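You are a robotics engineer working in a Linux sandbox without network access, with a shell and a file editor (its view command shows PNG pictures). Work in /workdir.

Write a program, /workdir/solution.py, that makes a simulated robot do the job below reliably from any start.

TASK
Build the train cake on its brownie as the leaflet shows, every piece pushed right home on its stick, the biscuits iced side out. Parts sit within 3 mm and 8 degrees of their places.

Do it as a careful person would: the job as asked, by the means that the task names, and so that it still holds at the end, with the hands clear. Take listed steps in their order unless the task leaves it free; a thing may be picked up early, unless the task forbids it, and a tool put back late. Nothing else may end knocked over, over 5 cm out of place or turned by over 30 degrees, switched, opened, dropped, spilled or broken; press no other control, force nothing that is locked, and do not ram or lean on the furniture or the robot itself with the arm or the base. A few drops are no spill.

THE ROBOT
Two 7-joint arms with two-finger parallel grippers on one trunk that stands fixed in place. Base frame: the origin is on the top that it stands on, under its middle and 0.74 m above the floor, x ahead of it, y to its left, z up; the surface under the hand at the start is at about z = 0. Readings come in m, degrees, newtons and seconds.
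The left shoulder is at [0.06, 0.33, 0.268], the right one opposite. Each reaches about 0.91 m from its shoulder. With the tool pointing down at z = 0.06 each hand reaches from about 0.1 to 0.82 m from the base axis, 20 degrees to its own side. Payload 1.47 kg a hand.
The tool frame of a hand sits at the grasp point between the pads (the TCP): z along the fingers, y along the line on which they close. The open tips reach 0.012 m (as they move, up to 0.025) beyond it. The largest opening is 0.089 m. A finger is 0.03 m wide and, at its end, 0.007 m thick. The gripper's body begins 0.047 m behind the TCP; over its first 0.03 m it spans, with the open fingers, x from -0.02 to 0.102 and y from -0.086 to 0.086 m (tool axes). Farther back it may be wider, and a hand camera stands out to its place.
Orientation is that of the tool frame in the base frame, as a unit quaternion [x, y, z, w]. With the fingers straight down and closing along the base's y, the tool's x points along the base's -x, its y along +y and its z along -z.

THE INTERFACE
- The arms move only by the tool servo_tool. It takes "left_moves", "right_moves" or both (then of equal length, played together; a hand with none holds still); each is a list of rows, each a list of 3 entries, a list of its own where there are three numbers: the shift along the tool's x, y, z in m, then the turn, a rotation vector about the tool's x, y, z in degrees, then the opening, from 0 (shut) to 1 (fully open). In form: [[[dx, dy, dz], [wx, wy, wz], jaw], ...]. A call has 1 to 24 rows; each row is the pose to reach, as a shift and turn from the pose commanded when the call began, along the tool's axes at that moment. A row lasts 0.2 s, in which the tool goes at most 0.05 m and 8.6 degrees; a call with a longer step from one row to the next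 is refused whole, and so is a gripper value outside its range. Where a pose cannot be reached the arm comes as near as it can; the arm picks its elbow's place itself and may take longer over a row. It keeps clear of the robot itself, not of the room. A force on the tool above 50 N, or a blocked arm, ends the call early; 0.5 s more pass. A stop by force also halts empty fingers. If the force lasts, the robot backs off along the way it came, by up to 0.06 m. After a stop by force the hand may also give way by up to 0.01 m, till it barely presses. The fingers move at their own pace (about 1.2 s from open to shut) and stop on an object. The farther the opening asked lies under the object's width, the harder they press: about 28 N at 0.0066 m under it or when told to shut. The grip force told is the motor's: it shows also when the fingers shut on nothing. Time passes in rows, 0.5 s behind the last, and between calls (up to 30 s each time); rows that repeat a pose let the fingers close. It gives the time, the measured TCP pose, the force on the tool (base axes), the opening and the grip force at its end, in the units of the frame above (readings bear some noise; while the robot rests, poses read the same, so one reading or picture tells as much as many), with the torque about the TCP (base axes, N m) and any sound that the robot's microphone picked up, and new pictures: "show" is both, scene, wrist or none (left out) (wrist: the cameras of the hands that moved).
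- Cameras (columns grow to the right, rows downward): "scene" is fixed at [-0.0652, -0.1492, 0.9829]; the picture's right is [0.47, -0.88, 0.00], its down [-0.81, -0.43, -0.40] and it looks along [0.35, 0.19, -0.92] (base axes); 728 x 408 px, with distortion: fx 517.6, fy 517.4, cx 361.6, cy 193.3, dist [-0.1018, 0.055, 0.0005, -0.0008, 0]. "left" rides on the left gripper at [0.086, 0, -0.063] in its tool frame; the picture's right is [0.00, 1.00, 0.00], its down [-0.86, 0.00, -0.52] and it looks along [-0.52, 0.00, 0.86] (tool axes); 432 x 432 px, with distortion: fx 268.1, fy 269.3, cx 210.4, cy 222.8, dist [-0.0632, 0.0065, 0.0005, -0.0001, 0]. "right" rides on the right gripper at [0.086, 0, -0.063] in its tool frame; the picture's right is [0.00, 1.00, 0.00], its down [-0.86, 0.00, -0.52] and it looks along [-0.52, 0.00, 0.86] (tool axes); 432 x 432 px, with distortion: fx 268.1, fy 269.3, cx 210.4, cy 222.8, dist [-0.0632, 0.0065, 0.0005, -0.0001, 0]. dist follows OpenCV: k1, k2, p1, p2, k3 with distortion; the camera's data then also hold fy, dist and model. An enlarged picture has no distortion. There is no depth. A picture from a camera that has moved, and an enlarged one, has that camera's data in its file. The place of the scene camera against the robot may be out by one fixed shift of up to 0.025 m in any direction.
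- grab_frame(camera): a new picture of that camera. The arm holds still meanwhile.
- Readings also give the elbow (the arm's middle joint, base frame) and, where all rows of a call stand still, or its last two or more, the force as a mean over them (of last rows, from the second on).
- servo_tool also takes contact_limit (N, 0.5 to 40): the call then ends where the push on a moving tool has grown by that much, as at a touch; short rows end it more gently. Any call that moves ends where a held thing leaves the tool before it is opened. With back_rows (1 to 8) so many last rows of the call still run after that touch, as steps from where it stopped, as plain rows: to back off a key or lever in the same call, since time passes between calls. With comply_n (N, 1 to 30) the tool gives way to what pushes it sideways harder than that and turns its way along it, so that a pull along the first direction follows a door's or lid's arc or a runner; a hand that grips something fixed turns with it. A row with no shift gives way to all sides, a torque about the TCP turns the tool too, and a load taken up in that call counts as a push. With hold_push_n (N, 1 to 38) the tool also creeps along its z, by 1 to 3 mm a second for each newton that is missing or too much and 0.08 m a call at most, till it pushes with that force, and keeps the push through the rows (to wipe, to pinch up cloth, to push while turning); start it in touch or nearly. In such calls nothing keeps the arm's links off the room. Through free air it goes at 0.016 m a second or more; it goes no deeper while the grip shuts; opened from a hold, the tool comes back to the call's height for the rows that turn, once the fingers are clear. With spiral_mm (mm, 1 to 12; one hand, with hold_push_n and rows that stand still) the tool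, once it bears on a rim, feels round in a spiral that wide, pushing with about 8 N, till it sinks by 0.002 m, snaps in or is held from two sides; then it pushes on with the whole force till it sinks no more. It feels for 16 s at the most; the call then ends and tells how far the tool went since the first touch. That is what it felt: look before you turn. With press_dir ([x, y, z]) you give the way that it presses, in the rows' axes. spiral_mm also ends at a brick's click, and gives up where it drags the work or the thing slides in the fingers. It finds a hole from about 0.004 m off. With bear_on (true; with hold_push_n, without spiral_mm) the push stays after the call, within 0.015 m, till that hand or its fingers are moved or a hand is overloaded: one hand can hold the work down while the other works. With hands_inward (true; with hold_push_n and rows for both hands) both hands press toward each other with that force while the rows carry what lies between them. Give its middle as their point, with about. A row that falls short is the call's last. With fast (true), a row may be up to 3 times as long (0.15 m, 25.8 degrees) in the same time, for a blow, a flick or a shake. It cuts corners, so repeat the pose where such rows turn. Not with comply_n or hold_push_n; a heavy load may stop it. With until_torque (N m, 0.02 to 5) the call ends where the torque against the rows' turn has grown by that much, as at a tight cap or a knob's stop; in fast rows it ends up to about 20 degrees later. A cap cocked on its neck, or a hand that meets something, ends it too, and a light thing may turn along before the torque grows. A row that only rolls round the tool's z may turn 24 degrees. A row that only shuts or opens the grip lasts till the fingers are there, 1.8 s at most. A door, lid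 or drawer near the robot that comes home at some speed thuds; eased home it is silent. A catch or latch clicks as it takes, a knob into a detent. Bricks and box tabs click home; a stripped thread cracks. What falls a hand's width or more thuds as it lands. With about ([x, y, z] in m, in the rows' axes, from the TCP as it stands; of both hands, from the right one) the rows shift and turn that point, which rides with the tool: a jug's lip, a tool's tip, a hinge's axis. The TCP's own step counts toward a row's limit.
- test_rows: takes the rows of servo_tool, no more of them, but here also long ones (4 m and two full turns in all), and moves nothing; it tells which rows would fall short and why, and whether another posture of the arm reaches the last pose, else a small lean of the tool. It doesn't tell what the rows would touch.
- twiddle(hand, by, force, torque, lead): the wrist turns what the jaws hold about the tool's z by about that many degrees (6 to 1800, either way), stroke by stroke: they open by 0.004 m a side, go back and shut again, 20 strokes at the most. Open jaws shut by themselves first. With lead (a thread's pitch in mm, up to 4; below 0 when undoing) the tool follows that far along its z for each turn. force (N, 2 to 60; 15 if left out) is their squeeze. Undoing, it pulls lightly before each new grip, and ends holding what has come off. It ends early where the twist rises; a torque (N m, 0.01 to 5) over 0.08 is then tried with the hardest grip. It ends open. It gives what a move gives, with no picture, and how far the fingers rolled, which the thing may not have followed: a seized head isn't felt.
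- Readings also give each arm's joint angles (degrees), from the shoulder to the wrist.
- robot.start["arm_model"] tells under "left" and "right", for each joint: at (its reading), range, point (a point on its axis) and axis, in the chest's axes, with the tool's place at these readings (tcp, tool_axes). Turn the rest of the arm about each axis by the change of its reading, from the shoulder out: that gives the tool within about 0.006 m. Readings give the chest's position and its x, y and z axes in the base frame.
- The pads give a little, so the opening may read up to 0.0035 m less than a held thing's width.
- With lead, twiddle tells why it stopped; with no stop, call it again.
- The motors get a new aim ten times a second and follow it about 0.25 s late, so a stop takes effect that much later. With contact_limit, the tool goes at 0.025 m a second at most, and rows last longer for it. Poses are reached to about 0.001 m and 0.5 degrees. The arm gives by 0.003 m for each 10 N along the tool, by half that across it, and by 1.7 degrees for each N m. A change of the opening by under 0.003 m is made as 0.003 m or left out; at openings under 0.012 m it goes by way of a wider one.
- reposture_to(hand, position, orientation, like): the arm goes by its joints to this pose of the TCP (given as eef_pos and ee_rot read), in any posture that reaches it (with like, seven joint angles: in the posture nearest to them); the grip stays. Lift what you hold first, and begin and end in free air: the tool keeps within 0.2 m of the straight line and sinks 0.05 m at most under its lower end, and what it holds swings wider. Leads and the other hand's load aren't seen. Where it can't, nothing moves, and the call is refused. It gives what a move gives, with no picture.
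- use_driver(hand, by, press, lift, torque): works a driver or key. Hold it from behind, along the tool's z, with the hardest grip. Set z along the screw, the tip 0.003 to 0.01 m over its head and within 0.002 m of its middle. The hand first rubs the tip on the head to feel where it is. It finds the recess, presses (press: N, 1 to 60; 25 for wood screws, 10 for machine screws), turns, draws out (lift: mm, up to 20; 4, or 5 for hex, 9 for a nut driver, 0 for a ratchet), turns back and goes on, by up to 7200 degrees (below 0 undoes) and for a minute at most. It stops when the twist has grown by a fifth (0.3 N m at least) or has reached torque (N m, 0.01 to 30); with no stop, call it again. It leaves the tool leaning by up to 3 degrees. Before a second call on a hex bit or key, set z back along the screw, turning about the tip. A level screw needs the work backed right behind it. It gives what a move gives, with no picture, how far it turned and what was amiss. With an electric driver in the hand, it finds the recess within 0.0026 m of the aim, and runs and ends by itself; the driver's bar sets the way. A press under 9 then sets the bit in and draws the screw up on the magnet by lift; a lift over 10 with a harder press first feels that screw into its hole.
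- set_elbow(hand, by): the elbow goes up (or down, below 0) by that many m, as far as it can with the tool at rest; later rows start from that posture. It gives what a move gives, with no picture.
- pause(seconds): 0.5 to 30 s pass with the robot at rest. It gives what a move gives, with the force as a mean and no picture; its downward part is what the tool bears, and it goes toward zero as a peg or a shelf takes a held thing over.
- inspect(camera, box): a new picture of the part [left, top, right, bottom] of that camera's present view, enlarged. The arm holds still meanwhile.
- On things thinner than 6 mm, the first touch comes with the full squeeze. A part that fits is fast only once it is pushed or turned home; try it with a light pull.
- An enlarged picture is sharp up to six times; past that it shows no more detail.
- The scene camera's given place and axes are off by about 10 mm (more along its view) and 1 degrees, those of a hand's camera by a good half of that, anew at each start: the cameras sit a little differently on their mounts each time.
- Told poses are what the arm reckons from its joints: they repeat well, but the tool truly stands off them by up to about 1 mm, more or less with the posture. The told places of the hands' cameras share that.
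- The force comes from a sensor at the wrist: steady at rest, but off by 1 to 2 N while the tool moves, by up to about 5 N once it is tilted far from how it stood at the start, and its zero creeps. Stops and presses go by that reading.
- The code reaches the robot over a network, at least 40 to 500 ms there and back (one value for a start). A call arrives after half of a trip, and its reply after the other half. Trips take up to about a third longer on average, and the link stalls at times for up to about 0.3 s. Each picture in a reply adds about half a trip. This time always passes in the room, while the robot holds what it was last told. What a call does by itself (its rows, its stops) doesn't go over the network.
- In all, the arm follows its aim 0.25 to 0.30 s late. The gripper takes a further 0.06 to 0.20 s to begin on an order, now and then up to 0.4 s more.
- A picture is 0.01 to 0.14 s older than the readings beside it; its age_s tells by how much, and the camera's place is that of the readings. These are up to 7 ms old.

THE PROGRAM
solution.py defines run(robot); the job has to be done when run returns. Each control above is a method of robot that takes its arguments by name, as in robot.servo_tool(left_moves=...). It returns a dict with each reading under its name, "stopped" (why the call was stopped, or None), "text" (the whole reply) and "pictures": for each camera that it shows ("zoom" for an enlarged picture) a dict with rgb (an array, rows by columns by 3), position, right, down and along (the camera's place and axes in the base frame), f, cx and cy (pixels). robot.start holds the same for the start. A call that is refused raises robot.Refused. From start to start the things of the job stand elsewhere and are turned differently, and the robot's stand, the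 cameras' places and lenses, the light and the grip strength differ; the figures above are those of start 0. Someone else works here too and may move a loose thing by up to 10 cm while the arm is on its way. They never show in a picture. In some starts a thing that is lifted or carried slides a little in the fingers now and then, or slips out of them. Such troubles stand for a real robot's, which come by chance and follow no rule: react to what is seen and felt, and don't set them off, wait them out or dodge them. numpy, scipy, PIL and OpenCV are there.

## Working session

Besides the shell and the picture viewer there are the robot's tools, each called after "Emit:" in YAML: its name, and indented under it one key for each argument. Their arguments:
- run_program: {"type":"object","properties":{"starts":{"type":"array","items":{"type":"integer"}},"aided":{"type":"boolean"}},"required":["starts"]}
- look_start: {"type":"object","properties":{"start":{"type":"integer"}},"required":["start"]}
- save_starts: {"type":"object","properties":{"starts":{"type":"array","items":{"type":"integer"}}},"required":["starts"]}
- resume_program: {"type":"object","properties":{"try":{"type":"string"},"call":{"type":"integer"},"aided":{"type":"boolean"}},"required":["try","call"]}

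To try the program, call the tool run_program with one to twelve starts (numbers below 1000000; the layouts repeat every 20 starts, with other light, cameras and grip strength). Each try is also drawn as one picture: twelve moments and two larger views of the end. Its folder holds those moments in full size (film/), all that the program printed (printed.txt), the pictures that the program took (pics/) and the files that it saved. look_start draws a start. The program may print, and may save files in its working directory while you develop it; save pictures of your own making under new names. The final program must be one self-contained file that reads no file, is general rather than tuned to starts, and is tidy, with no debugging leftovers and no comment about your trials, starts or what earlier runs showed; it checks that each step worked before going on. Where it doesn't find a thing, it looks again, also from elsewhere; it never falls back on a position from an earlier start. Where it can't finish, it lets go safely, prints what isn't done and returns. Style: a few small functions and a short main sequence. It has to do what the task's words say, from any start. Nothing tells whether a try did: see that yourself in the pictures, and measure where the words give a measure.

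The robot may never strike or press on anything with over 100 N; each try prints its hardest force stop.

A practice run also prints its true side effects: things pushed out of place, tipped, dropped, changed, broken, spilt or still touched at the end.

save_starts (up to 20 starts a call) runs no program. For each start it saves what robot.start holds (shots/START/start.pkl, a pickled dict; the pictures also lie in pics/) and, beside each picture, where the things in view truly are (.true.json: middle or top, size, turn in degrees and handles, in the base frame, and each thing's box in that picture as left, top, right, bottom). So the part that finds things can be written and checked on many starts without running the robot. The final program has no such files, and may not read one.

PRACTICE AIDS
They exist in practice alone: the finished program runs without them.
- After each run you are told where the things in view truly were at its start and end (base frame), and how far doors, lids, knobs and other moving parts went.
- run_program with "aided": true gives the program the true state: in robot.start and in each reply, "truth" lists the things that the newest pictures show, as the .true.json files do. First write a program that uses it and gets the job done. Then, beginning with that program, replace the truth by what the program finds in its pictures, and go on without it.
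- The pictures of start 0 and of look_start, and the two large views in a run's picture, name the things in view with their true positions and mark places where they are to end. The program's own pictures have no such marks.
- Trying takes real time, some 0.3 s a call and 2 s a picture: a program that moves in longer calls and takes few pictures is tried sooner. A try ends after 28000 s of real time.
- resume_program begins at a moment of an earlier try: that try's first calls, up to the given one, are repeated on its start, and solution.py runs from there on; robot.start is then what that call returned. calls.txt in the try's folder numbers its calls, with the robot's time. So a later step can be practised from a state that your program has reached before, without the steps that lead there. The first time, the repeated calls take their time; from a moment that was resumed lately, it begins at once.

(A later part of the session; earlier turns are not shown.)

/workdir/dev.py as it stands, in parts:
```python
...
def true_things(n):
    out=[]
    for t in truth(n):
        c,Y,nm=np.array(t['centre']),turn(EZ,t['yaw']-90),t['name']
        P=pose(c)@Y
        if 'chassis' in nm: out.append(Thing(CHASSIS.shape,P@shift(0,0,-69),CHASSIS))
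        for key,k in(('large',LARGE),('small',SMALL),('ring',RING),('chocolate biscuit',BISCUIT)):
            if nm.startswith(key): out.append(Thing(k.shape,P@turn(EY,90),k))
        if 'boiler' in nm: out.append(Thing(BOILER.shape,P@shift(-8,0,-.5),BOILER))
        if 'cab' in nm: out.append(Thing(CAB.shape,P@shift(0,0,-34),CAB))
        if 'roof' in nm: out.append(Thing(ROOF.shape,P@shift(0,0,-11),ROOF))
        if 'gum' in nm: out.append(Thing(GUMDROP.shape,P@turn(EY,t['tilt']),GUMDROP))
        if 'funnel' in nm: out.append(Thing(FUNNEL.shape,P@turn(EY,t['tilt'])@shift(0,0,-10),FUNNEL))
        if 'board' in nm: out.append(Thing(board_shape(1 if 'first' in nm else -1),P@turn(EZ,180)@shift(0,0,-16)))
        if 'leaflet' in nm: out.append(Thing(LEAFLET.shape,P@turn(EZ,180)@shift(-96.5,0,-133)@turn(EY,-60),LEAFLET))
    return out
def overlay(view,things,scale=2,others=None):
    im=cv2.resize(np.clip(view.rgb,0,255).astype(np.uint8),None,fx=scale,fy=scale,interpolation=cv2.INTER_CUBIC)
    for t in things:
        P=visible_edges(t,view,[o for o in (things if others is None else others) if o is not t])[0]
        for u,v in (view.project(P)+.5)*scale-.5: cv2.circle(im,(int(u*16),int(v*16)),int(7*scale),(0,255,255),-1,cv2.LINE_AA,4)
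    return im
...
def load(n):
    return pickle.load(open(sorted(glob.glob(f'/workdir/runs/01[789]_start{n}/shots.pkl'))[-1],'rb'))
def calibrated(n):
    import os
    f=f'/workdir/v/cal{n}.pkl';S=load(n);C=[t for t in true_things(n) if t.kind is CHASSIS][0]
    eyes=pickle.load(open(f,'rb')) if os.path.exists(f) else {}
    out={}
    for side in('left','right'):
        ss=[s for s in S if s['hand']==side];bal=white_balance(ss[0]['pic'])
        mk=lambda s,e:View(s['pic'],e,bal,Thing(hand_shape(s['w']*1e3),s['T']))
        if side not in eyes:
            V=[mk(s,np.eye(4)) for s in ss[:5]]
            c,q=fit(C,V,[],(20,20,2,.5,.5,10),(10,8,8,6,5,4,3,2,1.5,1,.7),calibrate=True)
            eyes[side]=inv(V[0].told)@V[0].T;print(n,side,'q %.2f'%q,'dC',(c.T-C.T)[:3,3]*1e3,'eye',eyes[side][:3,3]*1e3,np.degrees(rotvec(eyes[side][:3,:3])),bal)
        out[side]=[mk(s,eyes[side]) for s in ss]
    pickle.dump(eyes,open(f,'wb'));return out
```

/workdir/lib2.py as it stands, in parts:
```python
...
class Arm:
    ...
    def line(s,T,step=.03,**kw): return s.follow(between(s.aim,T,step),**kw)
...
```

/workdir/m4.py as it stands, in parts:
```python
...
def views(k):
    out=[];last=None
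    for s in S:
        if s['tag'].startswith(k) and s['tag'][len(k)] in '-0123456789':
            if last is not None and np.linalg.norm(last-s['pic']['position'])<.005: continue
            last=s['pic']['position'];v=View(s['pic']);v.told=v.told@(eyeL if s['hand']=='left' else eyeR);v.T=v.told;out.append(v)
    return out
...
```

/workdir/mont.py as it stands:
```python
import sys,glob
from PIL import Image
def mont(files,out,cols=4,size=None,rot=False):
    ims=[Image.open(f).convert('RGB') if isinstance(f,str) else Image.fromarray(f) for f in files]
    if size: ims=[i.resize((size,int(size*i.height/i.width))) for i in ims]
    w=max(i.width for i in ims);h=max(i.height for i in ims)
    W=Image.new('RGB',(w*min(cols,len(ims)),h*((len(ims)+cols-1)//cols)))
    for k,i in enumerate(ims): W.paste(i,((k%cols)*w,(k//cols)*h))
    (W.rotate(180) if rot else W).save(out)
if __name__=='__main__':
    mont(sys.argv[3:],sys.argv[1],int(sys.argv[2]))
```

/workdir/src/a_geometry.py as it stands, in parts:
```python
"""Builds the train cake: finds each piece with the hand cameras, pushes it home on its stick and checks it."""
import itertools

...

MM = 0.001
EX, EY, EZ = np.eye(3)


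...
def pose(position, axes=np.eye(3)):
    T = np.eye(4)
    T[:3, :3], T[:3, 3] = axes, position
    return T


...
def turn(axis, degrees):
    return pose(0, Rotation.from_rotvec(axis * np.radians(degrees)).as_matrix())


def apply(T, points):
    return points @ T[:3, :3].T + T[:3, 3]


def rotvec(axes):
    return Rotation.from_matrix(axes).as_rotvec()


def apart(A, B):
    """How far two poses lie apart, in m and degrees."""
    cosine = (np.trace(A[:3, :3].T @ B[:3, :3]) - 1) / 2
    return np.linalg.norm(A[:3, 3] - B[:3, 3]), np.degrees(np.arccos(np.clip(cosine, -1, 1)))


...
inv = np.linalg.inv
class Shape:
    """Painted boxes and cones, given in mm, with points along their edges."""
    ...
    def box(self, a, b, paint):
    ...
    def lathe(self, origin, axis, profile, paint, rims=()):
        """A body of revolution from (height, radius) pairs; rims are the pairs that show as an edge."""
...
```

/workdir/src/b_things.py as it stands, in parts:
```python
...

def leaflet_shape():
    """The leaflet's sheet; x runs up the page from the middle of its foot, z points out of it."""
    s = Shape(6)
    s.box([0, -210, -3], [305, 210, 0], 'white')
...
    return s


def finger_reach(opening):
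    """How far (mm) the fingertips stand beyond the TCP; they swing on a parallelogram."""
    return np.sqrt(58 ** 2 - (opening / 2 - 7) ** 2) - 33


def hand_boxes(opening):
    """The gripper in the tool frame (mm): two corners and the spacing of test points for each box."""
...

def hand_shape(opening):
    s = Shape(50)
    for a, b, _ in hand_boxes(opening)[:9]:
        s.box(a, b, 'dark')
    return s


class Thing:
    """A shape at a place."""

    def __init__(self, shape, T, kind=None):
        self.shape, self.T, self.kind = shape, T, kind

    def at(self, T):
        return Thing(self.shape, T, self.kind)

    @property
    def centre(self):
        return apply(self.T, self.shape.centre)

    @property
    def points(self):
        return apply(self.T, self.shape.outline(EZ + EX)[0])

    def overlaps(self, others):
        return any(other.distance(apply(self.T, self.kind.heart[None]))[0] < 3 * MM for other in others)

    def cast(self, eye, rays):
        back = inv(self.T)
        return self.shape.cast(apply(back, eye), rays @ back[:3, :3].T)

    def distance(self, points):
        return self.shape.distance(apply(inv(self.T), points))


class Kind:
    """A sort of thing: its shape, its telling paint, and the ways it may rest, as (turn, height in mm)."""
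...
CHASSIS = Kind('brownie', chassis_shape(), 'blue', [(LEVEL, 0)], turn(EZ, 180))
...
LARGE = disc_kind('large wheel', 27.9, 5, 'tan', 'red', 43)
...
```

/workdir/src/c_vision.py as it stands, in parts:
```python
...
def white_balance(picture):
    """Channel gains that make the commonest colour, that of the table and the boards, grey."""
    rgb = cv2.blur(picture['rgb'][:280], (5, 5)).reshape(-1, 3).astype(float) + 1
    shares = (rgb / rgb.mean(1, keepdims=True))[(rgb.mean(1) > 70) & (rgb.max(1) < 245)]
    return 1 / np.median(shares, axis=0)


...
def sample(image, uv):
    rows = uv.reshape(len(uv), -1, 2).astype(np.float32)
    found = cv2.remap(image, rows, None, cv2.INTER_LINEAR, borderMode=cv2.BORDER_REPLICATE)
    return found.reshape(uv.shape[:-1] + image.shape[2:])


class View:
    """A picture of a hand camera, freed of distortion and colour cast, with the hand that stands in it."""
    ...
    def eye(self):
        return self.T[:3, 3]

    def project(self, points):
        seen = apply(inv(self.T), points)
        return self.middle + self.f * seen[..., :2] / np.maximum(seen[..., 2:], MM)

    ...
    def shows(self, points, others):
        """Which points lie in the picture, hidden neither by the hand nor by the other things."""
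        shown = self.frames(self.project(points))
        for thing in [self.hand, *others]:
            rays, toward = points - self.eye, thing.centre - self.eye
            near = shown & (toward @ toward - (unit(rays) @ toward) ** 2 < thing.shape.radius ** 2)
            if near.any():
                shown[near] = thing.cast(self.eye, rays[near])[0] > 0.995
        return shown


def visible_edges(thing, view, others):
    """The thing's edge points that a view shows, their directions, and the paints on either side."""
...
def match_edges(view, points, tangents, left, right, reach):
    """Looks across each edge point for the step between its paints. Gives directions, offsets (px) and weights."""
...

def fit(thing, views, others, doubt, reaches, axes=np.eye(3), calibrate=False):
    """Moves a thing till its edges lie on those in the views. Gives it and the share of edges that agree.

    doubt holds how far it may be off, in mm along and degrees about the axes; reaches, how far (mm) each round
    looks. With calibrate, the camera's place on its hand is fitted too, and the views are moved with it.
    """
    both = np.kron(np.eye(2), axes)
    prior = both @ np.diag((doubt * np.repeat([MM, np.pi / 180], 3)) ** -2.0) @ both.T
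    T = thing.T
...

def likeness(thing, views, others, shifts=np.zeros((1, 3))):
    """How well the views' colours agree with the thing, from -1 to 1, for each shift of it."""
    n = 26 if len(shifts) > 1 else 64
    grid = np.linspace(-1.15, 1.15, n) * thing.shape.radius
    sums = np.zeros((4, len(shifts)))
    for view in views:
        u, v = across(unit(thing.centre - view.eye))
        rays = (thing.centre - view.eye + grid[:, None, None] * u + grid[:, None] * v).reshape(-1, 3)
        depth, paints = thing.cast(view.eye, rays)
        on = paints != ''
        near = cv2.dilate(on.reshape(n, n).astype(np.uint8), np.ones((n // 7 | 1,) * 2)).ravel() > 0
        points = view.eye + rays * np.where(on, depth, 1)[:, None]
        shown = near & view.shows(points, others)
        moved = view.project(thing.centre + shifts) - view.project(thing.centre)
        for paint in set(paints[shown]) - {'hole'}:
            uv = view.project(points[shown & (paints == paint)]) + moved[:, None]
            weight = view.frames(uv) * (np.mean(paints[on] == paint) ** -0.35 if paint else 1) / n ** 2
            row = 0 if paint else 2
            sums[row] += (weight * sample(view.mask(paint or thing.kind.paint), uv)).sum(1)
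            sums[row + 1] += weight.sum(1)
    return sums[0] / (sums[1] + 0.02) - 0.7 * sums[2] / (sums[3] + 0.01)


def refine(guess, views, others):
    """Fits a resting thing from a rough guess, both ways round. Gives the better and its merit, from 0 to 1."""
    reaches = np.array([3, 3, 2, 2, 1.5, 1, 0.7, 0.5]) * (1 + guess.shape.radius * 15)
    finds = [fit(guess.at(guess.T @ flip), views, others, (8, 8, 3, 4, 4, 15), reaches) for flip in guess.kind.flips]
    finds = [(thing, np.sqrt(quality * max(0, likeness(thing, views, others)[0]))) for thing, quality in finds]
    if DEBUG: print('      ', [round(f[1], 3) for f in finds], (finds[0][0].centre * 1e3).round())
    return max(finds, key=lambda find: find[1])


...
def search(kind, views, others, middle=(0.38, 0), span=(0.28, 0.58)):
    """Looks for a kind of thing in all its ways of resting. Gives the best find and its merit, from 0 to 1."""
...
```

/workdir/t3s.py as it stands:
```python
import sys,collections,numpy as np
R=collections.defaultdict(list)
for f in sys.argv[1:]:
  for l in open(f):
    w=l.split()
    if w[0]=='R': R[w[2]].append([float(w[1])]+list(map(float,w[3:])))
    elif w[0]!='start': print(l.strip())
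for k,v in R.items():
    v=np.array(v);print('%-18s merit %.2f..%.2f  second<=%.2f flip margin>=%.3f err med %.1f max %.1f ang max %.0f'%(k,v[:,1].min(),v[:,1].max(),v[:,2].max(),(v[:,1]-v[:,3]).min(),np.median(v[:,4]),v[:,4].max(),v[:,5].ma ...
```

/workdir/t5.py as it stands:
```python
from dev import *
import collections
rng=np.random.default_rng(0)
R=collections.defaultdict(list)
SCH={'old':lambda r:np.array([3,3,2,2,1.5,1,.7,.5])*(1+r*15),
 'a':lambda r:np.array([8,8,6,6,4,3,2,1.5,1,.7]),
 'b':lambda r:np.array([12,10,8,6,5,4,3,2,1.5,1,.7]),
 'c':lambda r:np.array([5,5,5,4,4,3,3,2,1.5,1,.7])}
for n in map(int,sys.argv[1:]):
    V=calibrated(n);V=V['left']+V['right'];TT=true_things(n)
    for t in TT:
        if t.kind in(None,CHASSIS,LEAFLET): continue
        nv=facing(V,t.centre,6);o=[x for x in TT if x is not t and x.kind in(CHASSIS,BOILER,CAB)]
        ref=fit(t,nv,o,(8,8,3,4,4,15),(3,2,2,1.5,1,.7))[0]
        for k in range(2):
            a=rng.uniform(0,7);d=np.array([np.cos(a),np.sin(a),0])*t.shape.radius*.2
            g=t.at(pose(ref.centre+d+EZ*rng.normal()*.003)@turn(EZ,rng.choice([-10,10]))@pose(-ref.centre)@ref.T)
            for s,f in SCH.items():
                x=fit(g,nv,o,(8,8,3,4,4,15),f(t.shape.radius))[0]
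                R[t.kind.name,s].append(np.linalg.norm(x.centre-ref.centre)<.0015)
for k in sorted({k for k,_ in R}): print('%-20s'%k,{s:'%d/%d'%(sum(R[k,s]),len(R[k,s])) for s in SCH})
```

View /workdir/v/a.png

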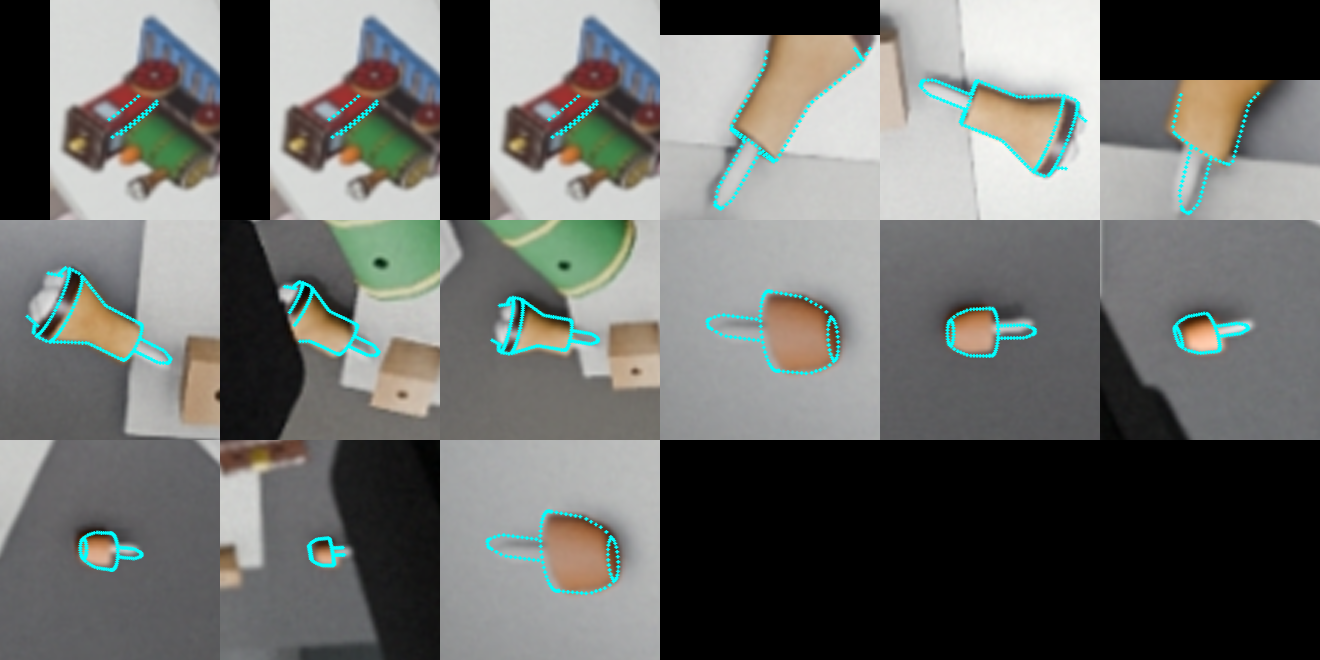

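```bash
cd /workdir && export OMP_NUM_THREADS=1 OPENBLAS_NUM_THREADS=1 && python - <<'E'
s=open('src/c_vision.py').read()
a=s.index("def fit(");b=s.index("def likeness")
s=s[:a]+'''def edge_misses(thing, view, others, reach):
    """For each edge point: how it moves with the thing and with the camera, its miss (m), weight and agreement."""
    points, *edges = visible_edges(thing, view, others)
    if len(points) < 5:
        return np.zeros((0, 15))
    normal, offset, weight = match_edges(view, points, *edges, reach)
    seen = apply(inv(view.T), points)
    miss = offset * seen[:, 2] / view.f
    push = np.c_[normal, -(normal * seen[:, :2]).sum(1) / seen[:, 2]]
    outward = push @ view.T[:3, :3].T
    agrees = (weight > 0.1) & ((abs(miss) < 0.6 * MM) | (abs(offset) < 0.7))
    return np.c_[outward, np.cross(points - thing.T[:3, 3], outward), -push, -np.cross(seen, push), miss, weight, agrees]


def fit(thing, views, others, doubt, reaches, axes=np.eye(3), calibrate=False):
    """Moves a thing till its edges lie on those in the views. Gives it and the share of edges that agree.

    doubt holds how far it may be off, in mm along and degrees about the axes; reaches, how far (mm) each round
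    looks. With calibrate, the camera's place on its hand is fitted too, and the views are moved with it.
    """
    both, prior, T = np.kron(np.eye(2), axes), np.diag([1e3 if calibrate else 1e16] * 12), thing.T
    prior[:6, :6] = both @ np.diag((doubt * np.repeat([MM, np.pi / 180], 3)) ** -2.0) @ both.T
    for reach in np.array(reaches) * MM:
        table = np.vstack([np.zeros((0, 15))] + [edge_misses(thing.at(T), view, others, reach) for view in views])
        J, (miss, weight, agrees), x = table[:, :12], table[:, 12:].T, np.zeros(12)
        pull = prior @ np.r_[(thing.T - T)[:3, 3], rotvec(thing.T[:3, :3] @ inv(T[:3, :3])), np.zeros(6)]
        for width in np.array([1.5, 0.8, 0.5, 0.4, 0.4]) * reach:
            trust = weight / (1 + ((miss - J @ x) / width) ** 2) ** 2 / max(0.5 * MM, reach / 3) ** 2
            x = np.linalg.solve(prior + J.T @ (J * trust[:, None]), pull + J.T @ (trust * miss))
        T = pose(T[:3, 3] + x[:3], Rotation.from_rotvec(x[3:6]).as_matrix() @ T[:3, :3])
        for view in views * calibrate:
            view.T = view.T @ pose(x[6:9], Rotation.from_rotvec(x[9:]).as_matrix())
    return thing.at(T), agrees.sum() / max(len(agrees), len(thing.points) / 4)


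'''+s[b:]
open('src/c_vision.py','w').write(s)
s=open('t5.py').read()
s=s.replace("'old':lambda r:np.array([3,3,2,2,1.5,1,.7,.5])*(1+r*15)","'s':lambda r:np.array([12,8,5,3,2,1.2,.7])").replace("'c':lambda r:np.array([5,5,5,4,4,3,3,2,1.5,1,.7])","'c':lambda r:np.array([16,12,8,6,4,3,2,1.2,.7])")
open('t5.py','w').write(s)
E
(python t5.py 3 21 24 > v/o1.txt & python t5.py 20 22 27 > v/o2.txt; wait); cat v/o1.txt v/o2.txt
```

```text
boiler               {'s': '6/6', 'a': '6/6', 'b': '6/6', 'c': '6/6'}
cab                  {'s': '6/6', 'a': '6/6', 'b': '6/6', 'c': '6/6'}
chocolate biscuit    {'s': '6/6', 'a': '6/6', 'b': '6/6', 'c': '6/6'}
funnel               {'s': '6/6', 'a': '6/6', 'b': '6/6', 'c': '6/6'}
gumdrop              {'s': '6/6', 'a': '6/6', 'b': '6/6', 'c': '6/6'}
large wheel          {'s': '4/12', 'a': '7/12', 'b': '1/12', 'c': '0/12'}
ring sweet           {'s': '10/10', 'a': '10/10', 'b': '10/10', 'c': '10/10'}
roof                 {'s': '6/6', 'a': '6/6', 'b': '6/6', 'c': '6/6'}
small wheel          {'s': '9/12', 'a': '9/12', 'b': '6/12', 'c': '6/12'}
boiler               {'s': '5/6', 'a': '4/6', 'b': '5/6', 'c': '6/6'}
cab                  {'s': '6/6', 'a': '6/6', 'b': '6/6', 'c': '6/6'}
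chocolate biscuit    {'s': '6/6', 'a': '6/6', 'b': '6/6', 'c': '6/6'}
funnel               {'s': '6/6', 'a': '6/6', 'b': '6/6', 'c': '6/6'}
gumdrop              {'s': '6/6', 'a': '6/6', 'b': '6/6', 'c': '6/6'}
large wheel          {'s': '6/12', 'a': '9/12', 'b': '4/12', 'c': '4/12'}
ring sweet           {'s': '12/12', 'a': '12/12', 'b': '12/12', 'c': '12/12'}
roof                 {'s': '6/6', 'a': '6/6', 'b': '6/6', 'c': '6/6'}
small wheel          {'s': '5/12', 'a': '7/12', 'b': '4/12', 'c': '4/12'}
```

```bash
cd /workdir && export OMP_NUM_THREADS=1 OPENBLAS_NUM_THREADS=1 && python - <<'E'
s=open('src/c_vision.py').read()
s=s.replace("    reaches = np.array([3, 3, 2, 2, 1.5, 1, 0.7, 0.5]) * (1 + guess.shape.radius * 15)\n","    reaches = min(12, 0.45 * min(guess.shape.high - guess.shape.low) / MM) * np.array([1, 1, 0.7, 0.5, 0.3])\n    reaches = np.r_[reaches, 1.2, 0.7]\n")
s=s.replace("(sums[1] + 0.02)","(sums[1] + 0.06)")
open('src/c_vision.py','w').write(s)
s=open('src/b_things.py').read()
a=s.index("def leaflet_shape");b=s.index("def finger_reach")
s=s[:a]+'''def leaflet_shape():
    """The leaflet's sheet and the room behind it; x runs up the page from the middle of its foot, z out of it."""
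    s = Shape(6)
    s.box([0, -210, -3], [305, 210, 0], 'white')
    s.box([13, -181, 0], [82, -70, 0.2], 'blue')
    return s


'''+s[b:]
open('src/b_things.py','w').write(s)
E
(timeout 560 python t3.py 3 20 21 22 > v/o1.txt & timeout 560 python t3.py 24 25 26 28 > v/o2.txt; wait); python t3s.py v/o1.txt v/o2.txt
cat > t6.py <<'E'
from dev import *
V=calibrated(22);TT=true_things(22);L=[t for t in TT if t.kind is LEAFLET]
mont([overlay(V[s][i],L,1) for s in('left','right') for i in(1,2,3,4,6,8)],'v/a.png',4)
E
python t6.py
```

```text
boiler             merit 0.60..0.76  second<=0.00 flip margin>=-0.010 err med 1.2 max 2.0 ang max 1 t 1.8 []
cab                merit 0.52..0.68  second<=0.00 flip margin>=0.113 err med 1.0 max 2.8 ang max 2 t 2.3 []
large_wheel        merit 0.51..0.65  second<=0.52 flip margin>=0.215 err med 1.4 max 2.7 ang max 2 t 5.1 []
small_wheel        merit 0.41..0.61  second<=0.48 flip margin>=0.183 err med 1.3 max 230.6 ang max 98 t 5.6 [(3, 231, 98)]
chocolate_biscuit  merit 0.49..0.67  second<=0.51 flip margin>=0.121 err med 1.4 max 2.7 ang max 3 t 4.3 []
ring_sweet         merit 0.48..0.57  second<=0.17 flip margin>=0.482 err med 1.6 max 637.1 ang max 17 t 4.1 [(20, 1, 9), (21, 1, 10), (21, 1, 8), (22, 1, 9), (24, 2, 10), (24, 636, 17), (25, 2, 10), (25, 2, 10), (26, 2, 9), (26, 2, 17), (28, 1, 11), (28, 637, 13)]
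roof               merit 0.58..0.72  second<=0.18 flip margin>=0.323 err med 1.3 max 1.7 ang max 5 t 3.9 []
gumdrop            merit 0.50..0.66  second<=0.33 flip margin>=0.070 err med 2.0 max 3.0 ang max 160 t 1.8 [(25, 3, 160), (28, 2, 8)]
funnel             merit 0.58..0.70  second<=0.23 flip margin>=0.585 err med 1.4 max 2.7 ang max 177 t 2.3 [(26, 2, 177)]
```

View /workdir/v/a.png

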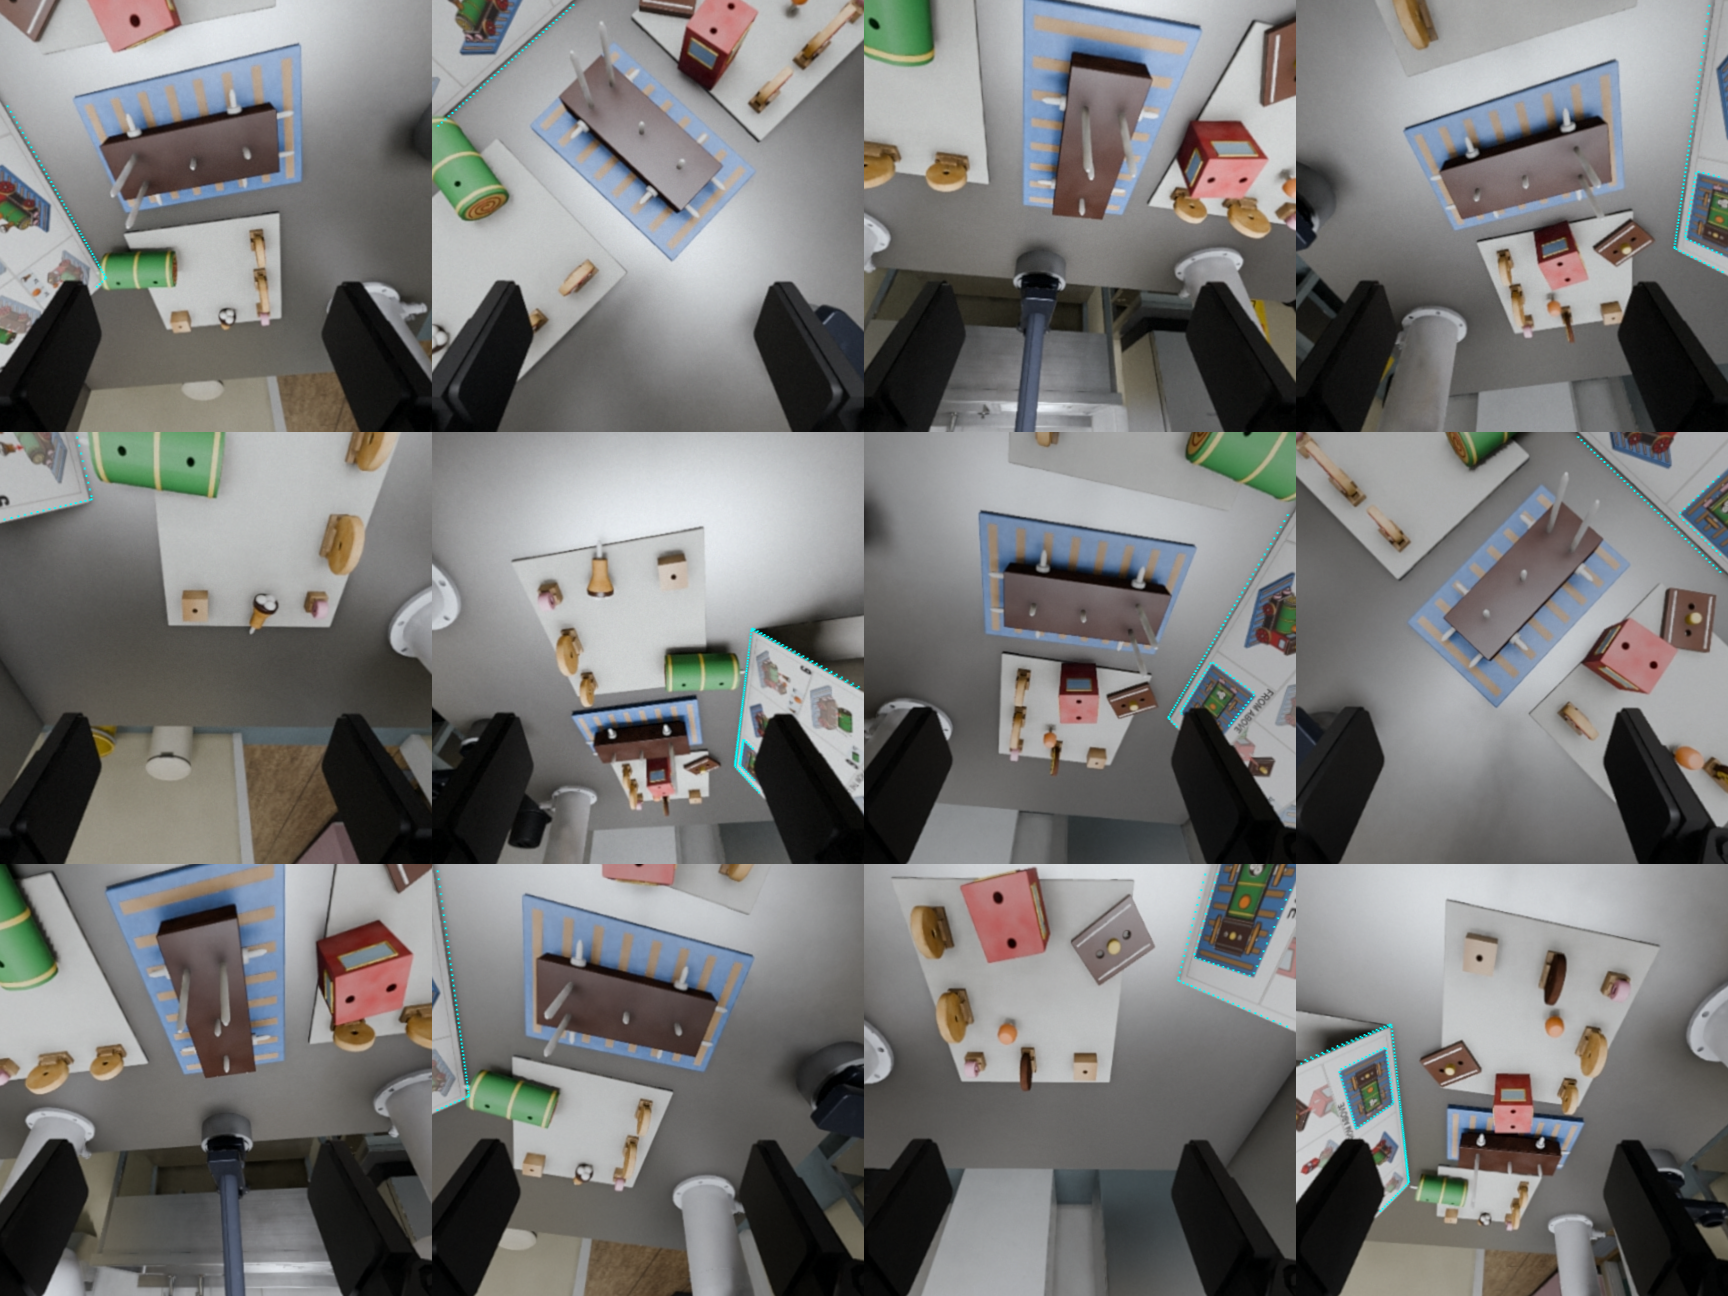

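```bash
cd /workdir && cat > t7.py <<'E'
from dev import *
for n in range(20):
    TT=true_things(n);f=lambda t:'(%4.0f %4.0f %4.0f)'%(*(t.T[:2,3]*1e3),np.degrees(np.arctan2(t.T[1,0],t.T[0,0])))
    B=[t for t in TT if t.kind is None]
    s=' '.join(f(t) for k in(CHASSIS,LEAFLET) for t in TT if t.kind is k)+' '+' '.join(f(b) for b in sorted(B,key=lambda b:-b.T[1,3]))
    off=[]
    for t in TT:
        if t.kind in(LARGE,SMALL,RING,BISCUIT) and B:
            b=min(B,key=lambda b:np.linalg.norm(b.centre-t.centre));off.append(t.kind.name[0]+'%.0f,%.0f'%tuple((inv(b.T)@t.T)[:2,3]*1e3))
    print(n,s,' '.join(sorted(off)))
E
python t7.py
```

```text
0 ( 253   19 -179) ( 442   -7    0) ( 293  265   -4) ( 272 -221   -2) c-5,-80 l-79,-1 l-80,0 r-80,-80 r-80,80 s-79,-85 s-80,85
1 ( 313  -66 -180) ( 502   14    2) ( 337  175    7) ( 325 -315    0) c-5,-80 l-80,0 l-80,1 r-79,81 r-80,-80 s-80,85 s-81,-84
2 ( 304  -28 -178) ( 508  -25    0) ( 325  215    0) ( 325 -265    0) c-5,-80 l-80,0 l-80,0 r-80,-80 r-80,80 s-80,-85 s-80,85
3 ( 235   28    6) ( 505   42   -2) ( 325  265    0) ( 335 -229    5) c-6,-80 l-80,0 l-80,1 r-80,80 r-81,-79 s-80,-85 s-80,86
4 ( 304  -15 -179) ( 491  -70   -2) ( 304  238   16) ( 319 -263   -1) c-5,-80 l-80,-0 l-80,0 r-80,-80 s-80,-85 s-80,85
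5 ( 321   -4  179) ( 508  -25    0) ( 324  229    6) ( 325 -265    0) c-5,-80 l-80,-1 l-80,0 r-80,-80 r-80,80 s-79,-85 s-80,85
6 ( 253   21 -178) ( 450   33    0) ( 280  257   -4) ( 275 -215    0) c-5,-80 l-80,-1 l-80,0 r-80,-80 r-80,80 s-80,-85 s-80,85
7 ( 318   64  179) ( 497   89    2) ( 313  317   -2) ( 328 -182    0) c-5,-80 l-80,-1 l-80,-1 r-80,-81 r-80,79 s-80,-86 s-81,84
8 ( 256  -84  179) ( 438  -80   -1) ( 260  165    4) ( 282 -325   -4) c-4,-80 l-79,1 l-80,0 r-80,-80 s-80,-84 s-80,86
9 ( 260   14  174) ( 442    0    0) ( 283  253   -7) ( 273 -230   -6) c-5,-80 l-79,-0 l-80,0 r-80,-80 r-80,80 s-79,-85 s-79,85
10 ( 320  -87  178) ( 491 -116    2) ( 342  162   -5) ( 315 -323    3) c-5,-81 l-80,-1 l-80,-1 r-80,-81 r-81,79 s-80,-86 s-81,84
11 ( 250   64  179) ( 454   72    0) ( 275  315    0) ( 272 -171    3) c-5,-80 l-79,0 l-80,0 r-80,-80 r-80,80 s-79,85 s-80,-85
12 ( 275  -77  168) ( 458  -75    0) ( 275  165    0) ( 276 -331   -1) c-5,-80 l-80,-0 r-80,-80 s-80,85
13 ( 262   24  178) ( 440   40    0) ( 292 -220    4) c-6,-80 l-70,494 l-80,1 r-61,574 r-81,-80 s-79,86 s-80,410
14 ( 270   25 -180) ( 451   -6    1) ( 284  264   -4) ( 278 -220   -1) c-5,-80 l-80,-0 l-80,-1 r-80,-80 r-81,80 s-79,-85 s-80,85
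15 ( 255   93 -178) ( 439   98   -3) ( 275  315    0) ( 287 -166    4) c-5,-81 l-80,-0 l-80,0 r-80,-81 r-80,80 s-80,-85 s-80,85
16 ( 271  -18 -176) ( 436  -34   -4) ( 282  222    5) ( 272 -270   -6) c-5,-80 l-79,-0 l-80,-0 r-80,80 s-79,85 s-81,-84
17 ( 313  -26 -175) ( 491  -57    5) ( 311  216   -1) ( 314 -272    9) c-6,-80 l-80,-0 l-80,1 r-80,-79 s-79,85 s-81,-85
18 ( 335 -120 -176) ( 489 -146   -1) ( 325  115    0) ( 336 -360    4) c-5,-80 l-79,1 l-80,0 r-79,-80 r-80,80 s-80,-85 s-80,85
19 ( 325   26  178) ( 476  -12    1) ( 315  275   10) ( 325 -210    1) c-5,-80 l-80,-1 l-80,1 r-80,-81 r-80,81 s-81,-84 s-81,84
```

```bash
cd /workdir && export OMP_NUM_THREADS=1 OPENBLAS_NUM_THREADS=1 && cat > t6.py <<'E'
from dev import *
ims=[]
for n,s,i in((22,'right',4),(22,'right',6),(22,'right',8),(25,'right',2)):
    V=calibrated(n);L=[t for t in true_things(n) if t.kind is LEAFLET][0];v=V[s][i]
    x,y=np.mgrid[110:-10:-.5,220:-220:-.5]
    P=apply(L.T,np.dstack([x,y,0*x])*MM)
    im=np.clip(sample(v.rgb,v.project(P)),0,255).astype(np.uint8)
    for yy in range(-200,201,20): cv2.putText(im,str(yy),(int((220-yy)*2)-10,235),0,.35,(255,0,0));cv2.line(im,(int((220-yy)*2),215),(int((220-yy)*2),225),(255,0,0))
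    for xx in range(0,101,20): cv2.putText(im,'-%d'%xx,(850,int((110-xx)*2)+3),0,.35,(255,0,0))
    ims.append(im)
mont(ims,'v/a.png',1)
E
python t6.py
```

```text
(no output)
```

View /workdir/v/a.png

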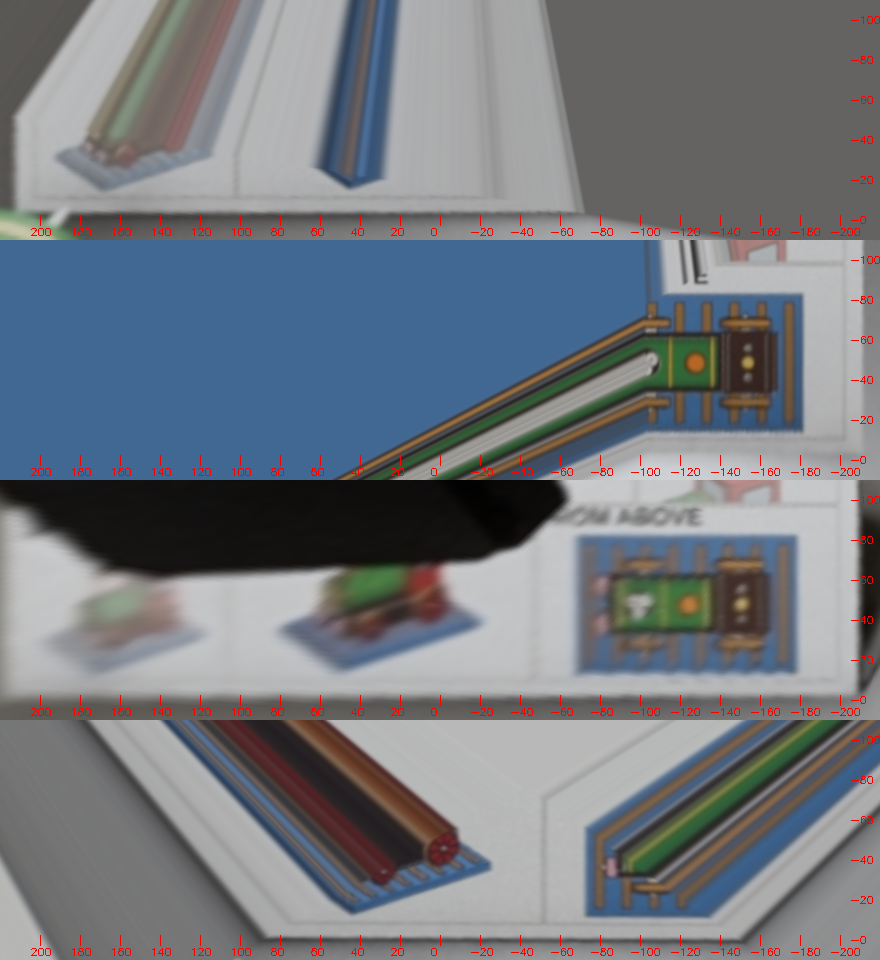

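```bash
cd /workdir && grep -h "^out\|^grip\|^pre\|^lift\|^at" runs/016_start0/printed.txt | cut -c1-130 | head -50; grep -h "left the tool" runs/01[2-6]*/printed.txt | head -5 | cut -c1-250; python - <<'E'
import pickle
s=pickle.load(open('/workdir/shots/0/start.pkl','rb'));print(s['arm_model']['left']);print(s.keys())
E
```

```text
grip 0.0580 t201.7 p [ 311.4 -114.8   66. ] F [-0.2 -0.3  0.2] M [ 0.01 -0.03  0.01] w 58.0 g 0.2 
grip 0.0549 t204.8 p [ 311.5 -114.8   65.9] F [0.3 0.  0. ] M [-0.03 -0.05  0.  ] w 55.599999999999994 g 1.1 
grip 0.0518 t207.5 p [ 311.5 -114.8   66.1] F [-0.1  0.3  0.9] M [-0.01 -0.01  0.  ] w 51.2 g 1.9 
lift t212.0 p [ 311.5 -115.2  215.9] F [ 0.   0.1 -1.2] M [-0.01  0.    0.  ] w 51.2 g 2.1 
out 88 t216.3 p [310.8  19.3 202.1] F [-0.4 -0.1 -0.9] M [ 0.01 -0.05  0.  ] w 50.8 g 1.5 
out 84 t217.8 p [311.   19.4 197.9] F [-0.1 -0.1 -1. ] M [ 0.01 -0.01  0.  ] w 50.8 g 2.2 
out 82 t219.3 p [310.9  19.5 196.6] F [-0.2  0.  -1.1] M [-0.01 -0.02  0.01] w 52.0 g 3.8 
out 80 t221.3 p [311.   19.4 194.2] F [-0.3  0.   0.8] M [0.   0.   0.01] w 53.6 g 8.1 
out 78 t223.0 p [311.1  19.3 192.8] F [0.1 0.2 1.5] M [-0.05 -0.05  0.02] w 54.0 g 8.7 
out 76 t224.5 p [310.7  19.2 191.1] F [-0.2 -0.3  2. ] M [-0.03 -0.03  0.01] w 54.0 g 8.8 
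out 74 t226.5 p [311.1  19.3 188.9] F [-0.4 -0.8  2.4] M [0.04 0.   0.03] w 54.0 g 8.6 
out 70 t228.0 p [311.1  19.2 185.4] F [ 0.  -0.6  2.4] M [-0.01 -0.03  0.03] w 54.0 g 9.3 
out 65 t229.7 p [311.2  19.2 180. ] F [ 0.2 -0.1  3.4] M [-0.05 -0.04  0.03] w 54.0 g 8.5 
out 60 t231.2 p [311.4  19.3 174.7] F [ 0.1 -0.5  3.8] M [-0.08  0.03  0.  ] w 54.0 g 9.4 
out 50 t232.7 p [311.   19.2 165.8] F [ 0.3 -0.2  3.9] M [-0.05 -0.04 -0.01] w 54.0 g 8.4 
out 40 t234.2 p [311.2  19.1 154.5] F [0.8 1.5 1.3] M [ 0.08 -0.04 -0.01] w 54.0 g 8.0 
out 30 t235.8 p [311.4  18.8 145.9] F [1.7 0.4 3.1] M [-0.03 -0.02 -0.04] w 54.0 g 9.5 
out 20 t237.3 p [311.   19.1 135.4] F [2.2 1.1 2.4] M [ 0.01 -0.03  0.01] w 54.0 g 8.8 
out 10 t239.3 p [310.9  19.3 125.4] F [ 1.1 -0.3  2.1] M [ 0.02 -0.08  0.  ] w 54.0 g 9.0 
out 6 t240.9 p [310.9  19.  120.9] F [1.3 0.3 2.1] M [-0.04  0.   -0.03] w 54.0 g 9.2 
out 4 t242.4 p [310.9  19.  119. ] F [-0.2 -1.1  4.6] M [-0.11 -0.06 -0.04] w 54.0 g 8.7 
out 2 t243.9 p [311.1  19.1 117.1] F [ 0.9 -2.4  3.4] M [-0.1  -0.05 -0.02] w 54.0 g 9.2 
out 0 t245.4 p [311.   19.3 115.3] F [ 1.  -0.2  1.3] M [ 0.02 -0.01  0.01] w 54.0 g 8.5 
out -2 t246.9 p [311.1  19.2 113.4] F [ 0.  -1.   2.2] M [-0.09 -0.05 -0.03] w 54.0 g 9.2 
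left stopped: stopped in row 1 (left hand): the held thing left the tool; the commanded pose is now the measured one
grip0.045 t114.0 p [276.3 362.   38.9] F [ 1.2  0.1 -0.2] M [ 0.    0.12 -0.01] w 50.4 g 8.4 stopped in row 1 (left hand): the held thing left the tool; the commanded pose is now the measured one
left stopped: stopped in row 3 (left hand): the held thing left the tool; the commanded pose is now the measured one
out 7 F [ 0.7 -1.2 -0.7] M [-0.05  0.1   0.02] err [0. 0. 0.] stopped in row 3 (left hand): the held thing left the tool; the commanded pose is now the measured one
right stopped: stopped in row 3 (right hand): the held thing left the tool; the commanded pose is now the measured one
{'at': [27.01, -3.11, 4.12, 113.98, 0.23, 69.13, -149.0], 'range': [[-175.0, 175.0], [-116.0, 118.0], [-175.0, 175.0], [-3.0, 181.0], [-175.0, 175.0], [-95.0, 178.0], [-175.0, 175.0]], 'point': [[0.06, 0.33, 0.0], [0.06, 0.33, 0.0], [0.0458, 0.3372, 0.2926], [0.0907, 0.3101, 0.2954], [0.3884, 0.1306, 0.2458], [0.3884, 0.1306, 0.2458], [0.4535, 0.0914, 0.1488]], 'axis': [[0.0, 0.0, -1.0], [0.4541, 0.891, 0.0], [0.0484, -0.0246, -0.9985], [0.5168, 0.8561, 0.0039], [-0.8006, 0.4817, 0.3563], [0.5156, 0.8568, 0.0001], [-0.0001, -0.0001, 1.0]], 'slides': [False, False, False, False, False, False, False], 'tcp': [0.4535, 0.0915, -0.001], 'tool_axes': [[-1.0, 0.0007, -0.0001], [0.0007, 1.0, 0.0001], [0.0001, 0.0001, -1.0]]}
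dict_keys(['stopped', 'text', 'time', 'left_eef_pos', 'left_ee_rot', 'left_contact_force', 'left_wrist_torque', 'left_opening', 'left_grasp_force', 'left_joint angles', 'left_elbow', 'right_eef_pos', 'right_ee_rot', 'right_contact_force', 'right_wrist_torque', 'right_opening', 'right_grasp_force', 'right_joint angles', 'right_elbow', 'chest position', 'chest axes', 'pictures', 'arm_model'])
```

```bash
cd /workdir && python - <<'E'
s=open('src/a_geometry.py').read()
s=s.replace("MM = 0.001\n","MM = 0.001\nFULL_OPENING = 0.0888\n")
s=s.replace('''def apply(T, points):''','''def lifted(T, height):
    return pose(EZ * height) @ T


def apply(T, points):''')
open('src/a_geometry.py','w').write(s)

s=open('src/b_things.py').read()
a=s.index("def leaflet_shape");b=s.index("def finger_reach")
s=s[:a]+'''def plan_view_shape():
    """The leaflet's picture of the cake from above; x runs up the page from the middle of its foot."""
    s = Shape(3)
    s.box([14, -180, 0], [83, -70, 0.2], 'blue')
    s.box([35, -138, 0], [62, -88, 0.4], 'green')
    s.box([33, -166, 0], [64, -141, 0.4], 'brown')
    return s


def leaflet_shape():
    s = plan_view_shape()
    s.box([0, -210, -40], [305, 210, 0], 'white')
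    return s


def stand_shape():
    """The robot's columns and its camera pole, with the room that it keeps round them."""
    s = Shape(50)
    for x, y, radius, height in ((60, 330, 75, 350), (60, -330, 75, 350), (25, 0, 50, 900)):
        s.lathe([x, y, 0], EZ, [(0, radius), (height, radius)], 'dark')
    return s


'''+s[b:]
s=s.replace("LEAFLET = Kind('leaflet', leaflet_shape(), 'blue', [(turn(EY, -60), 0)])","LEAFLET = Kind('leaflet', plan_view_shape(), 'blue', [(turn(EY, -60), 0)])")
a=s.index("def hand_shape");b=s.index("class Thing")
s=s[:a]+'''def hand_shape(opening):
    s = Shape(50)
    for a, b, _ in hand_boxes(opening / MM)[:9]:
        s.box(a, b, 'dark')
    return s


@functools.lru_cache
def hand_points(opening):
    """Points all over the hand, and how far each must keep from a thing to stand for its patch."""
    points, margins = [], []
    for a, b, step in hand_boxes(opening / MM):
        grid = np.stack(np.meshgrid(*[np.linspace(p, q, int(abs(p - q) / step) + 2) for p, q in zip(a, b)]), -1)
        skin = np.ones(grid.shape[:3], bool)
        skin[1:-1, 1:-1, 1:-1] = False
        points.append(grid[skin] * MM)
        margins.append(np.full(skin.sum(), 0.3 * step * MM))
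    return np.concatenate(points), np.concatenate(margins)


'''+s[b:]
open('src/b_things.py','w').write(s)
s=open('src/a_geometry.py').read()
s=s.replace("import itertools","import functools\nimport itertools")
open('src/a_geometry.py','w').write(s)
s=open('src/c_vision.py').read()
s=s.replace("for thing in [self.hand, *others]:","for thing in [*self.hand, *others]:")
s=s.replace("reaches = min(12, 0.45 * min(guess.shape.high - guess.shape.low) / MM) * np.array([1, 1, 0.7, 0.5, 0.3])","reaches = np.clip(0.45 * min(guess.shape.high - guess.shape.low) / MM, 4, 12) * np.array([1, 1, 0.7, 0.5, 0.3])")
open('src/c_vision.py','w').write(s)
s=open('dev.py').read()
s=s.replace("Thing(hand_shape(s['w']*1e3),s['T']))","[Thing(hand_shape(s['w']),s['T'])])").replace("Thing(LEAFLET.shape,","Thing(leaflet_shape(),")
open('dev.py','w').write(s)
E
export OMP_NUM_THREADS=1 OPENBLAS_NUM_THREADS=1; cat > t8.py <<'E'
import dev
from dev import *
print(len(hand_points(.05)[0]))
for n in map(int,sys.argv[1:]):
    S=load(n);TT=true_things(n);C=[t for t in TT if t.kind is CHASSIS][0];L=[t for t in TT if t.kind is LEAFLET][0]
    for s in S:
        if s['tag']=='first':
            t0=time.time();v=View(s['pic'],np.eye(4),white_balance(s['pic']),[Thing(hand_shape(s['w']),s['T'])]);c,m=search(CHASSIS,[v],[])
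            print(n,'chassis %.2f'%m,np.round(np.array(apart(c.T,C.T))*[1e3,1]),'%.1fs'%(time.time()-t0),end=' | ')
    V=calibrated(n);V=V['left']+V['right'];t0=time.time()
    l,m=search(LEAFLET,V,[C]);print('leaflet %.2f'%m,l and np.round(np.array(apart(l.T,L.T))*[1e3,1]),'%.1fs'%(time.time()-t0))
E
(python t8.py 0 3 6 20 21 22 23 > v/o1.txt & python t8.py 24 25 26 27 28 29 > v/o2.txt; wait); cat v/o1.txt v/o2.txt
```

```text
1976
0 chassis 0.33 [102.   1.] 0.5s | 0 chassis 0.74 [4. 1.] 0.7s | leaflet 0.40 [11.  1.] 2.7s
3 chassis 0.44 [ 30. 179.] 0.4s | 3 chassis 0.45 [ 34. 179.] 0.4s | leaflet 0.30 [713.  90.] 1.6s
6 chassis 0.43 [ 33. 180.] 0.3s | 6 chassis 0.70 [10.  1.] 0.3s | leaflet 0.36 [670.  84.] 1.6s
20 chassis 0.70 [6. 0.] 0.7s | 20 chassis 0.72 [9. 1.] 0.5s | leaflet 0.58 [4. 1.] 2.1s
21 chassis 0.39 [ 58. 180.] 0.7s | 21 chassis 0.35 [ 93. 180.] 0.4s | leaflet 0.29 [262. 179.] 2.0s
22 chassis 0.39 [55.  1.] 0.3s | 22 chassis 0.18 [ 34. 166.] 0.3s | leaflet 0.25 [126. 166.] 2.4s
23 chassis 0.37 [59.  1.] 0.4s | 23 chassis 0.37 [59.  0.] 0.4s | leaflet 0.60 [2. 1.] 1.5s
1976
24 chassis 0.38 [ 61. 180.] 0.4s | 24 chassis 0.40 [ 55. 180.] 0.3s | leaflet 0.32 [29. 10.] 2.5s
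25 chassis 0.41 [25.  1.] 0.6s | 25 chassis 0.44 [67.  1.] 0.3s | leaflet 0.31 [275. 179.] 2.0s
26 chassis 0.46 [ 35. 180.] 0.3s | 26 chassis 0.73 [13.  1.] 0.3s | leaflet 0.17 [158.  10.] 1.6s
27 chassis 0.75 [6. 1.] 0.4s | 27 chassis 0.72 [10.  1.] 0.3s | leaflet 0.20 [632.  83.] 1.7s
28 chassis 0.38 [ 29. 179.] 0.3s | 28 chassis 0.14 [67. 90.] 0.3s | leaflet 0.18 [155.   7.] 1.8s
29 chassis 0.43 [32.  1.] 0.3s | 29 chassis 0.33 [64.  1.] 0.3s | leaflet 0.12 [193. 175.] 1.9s
```

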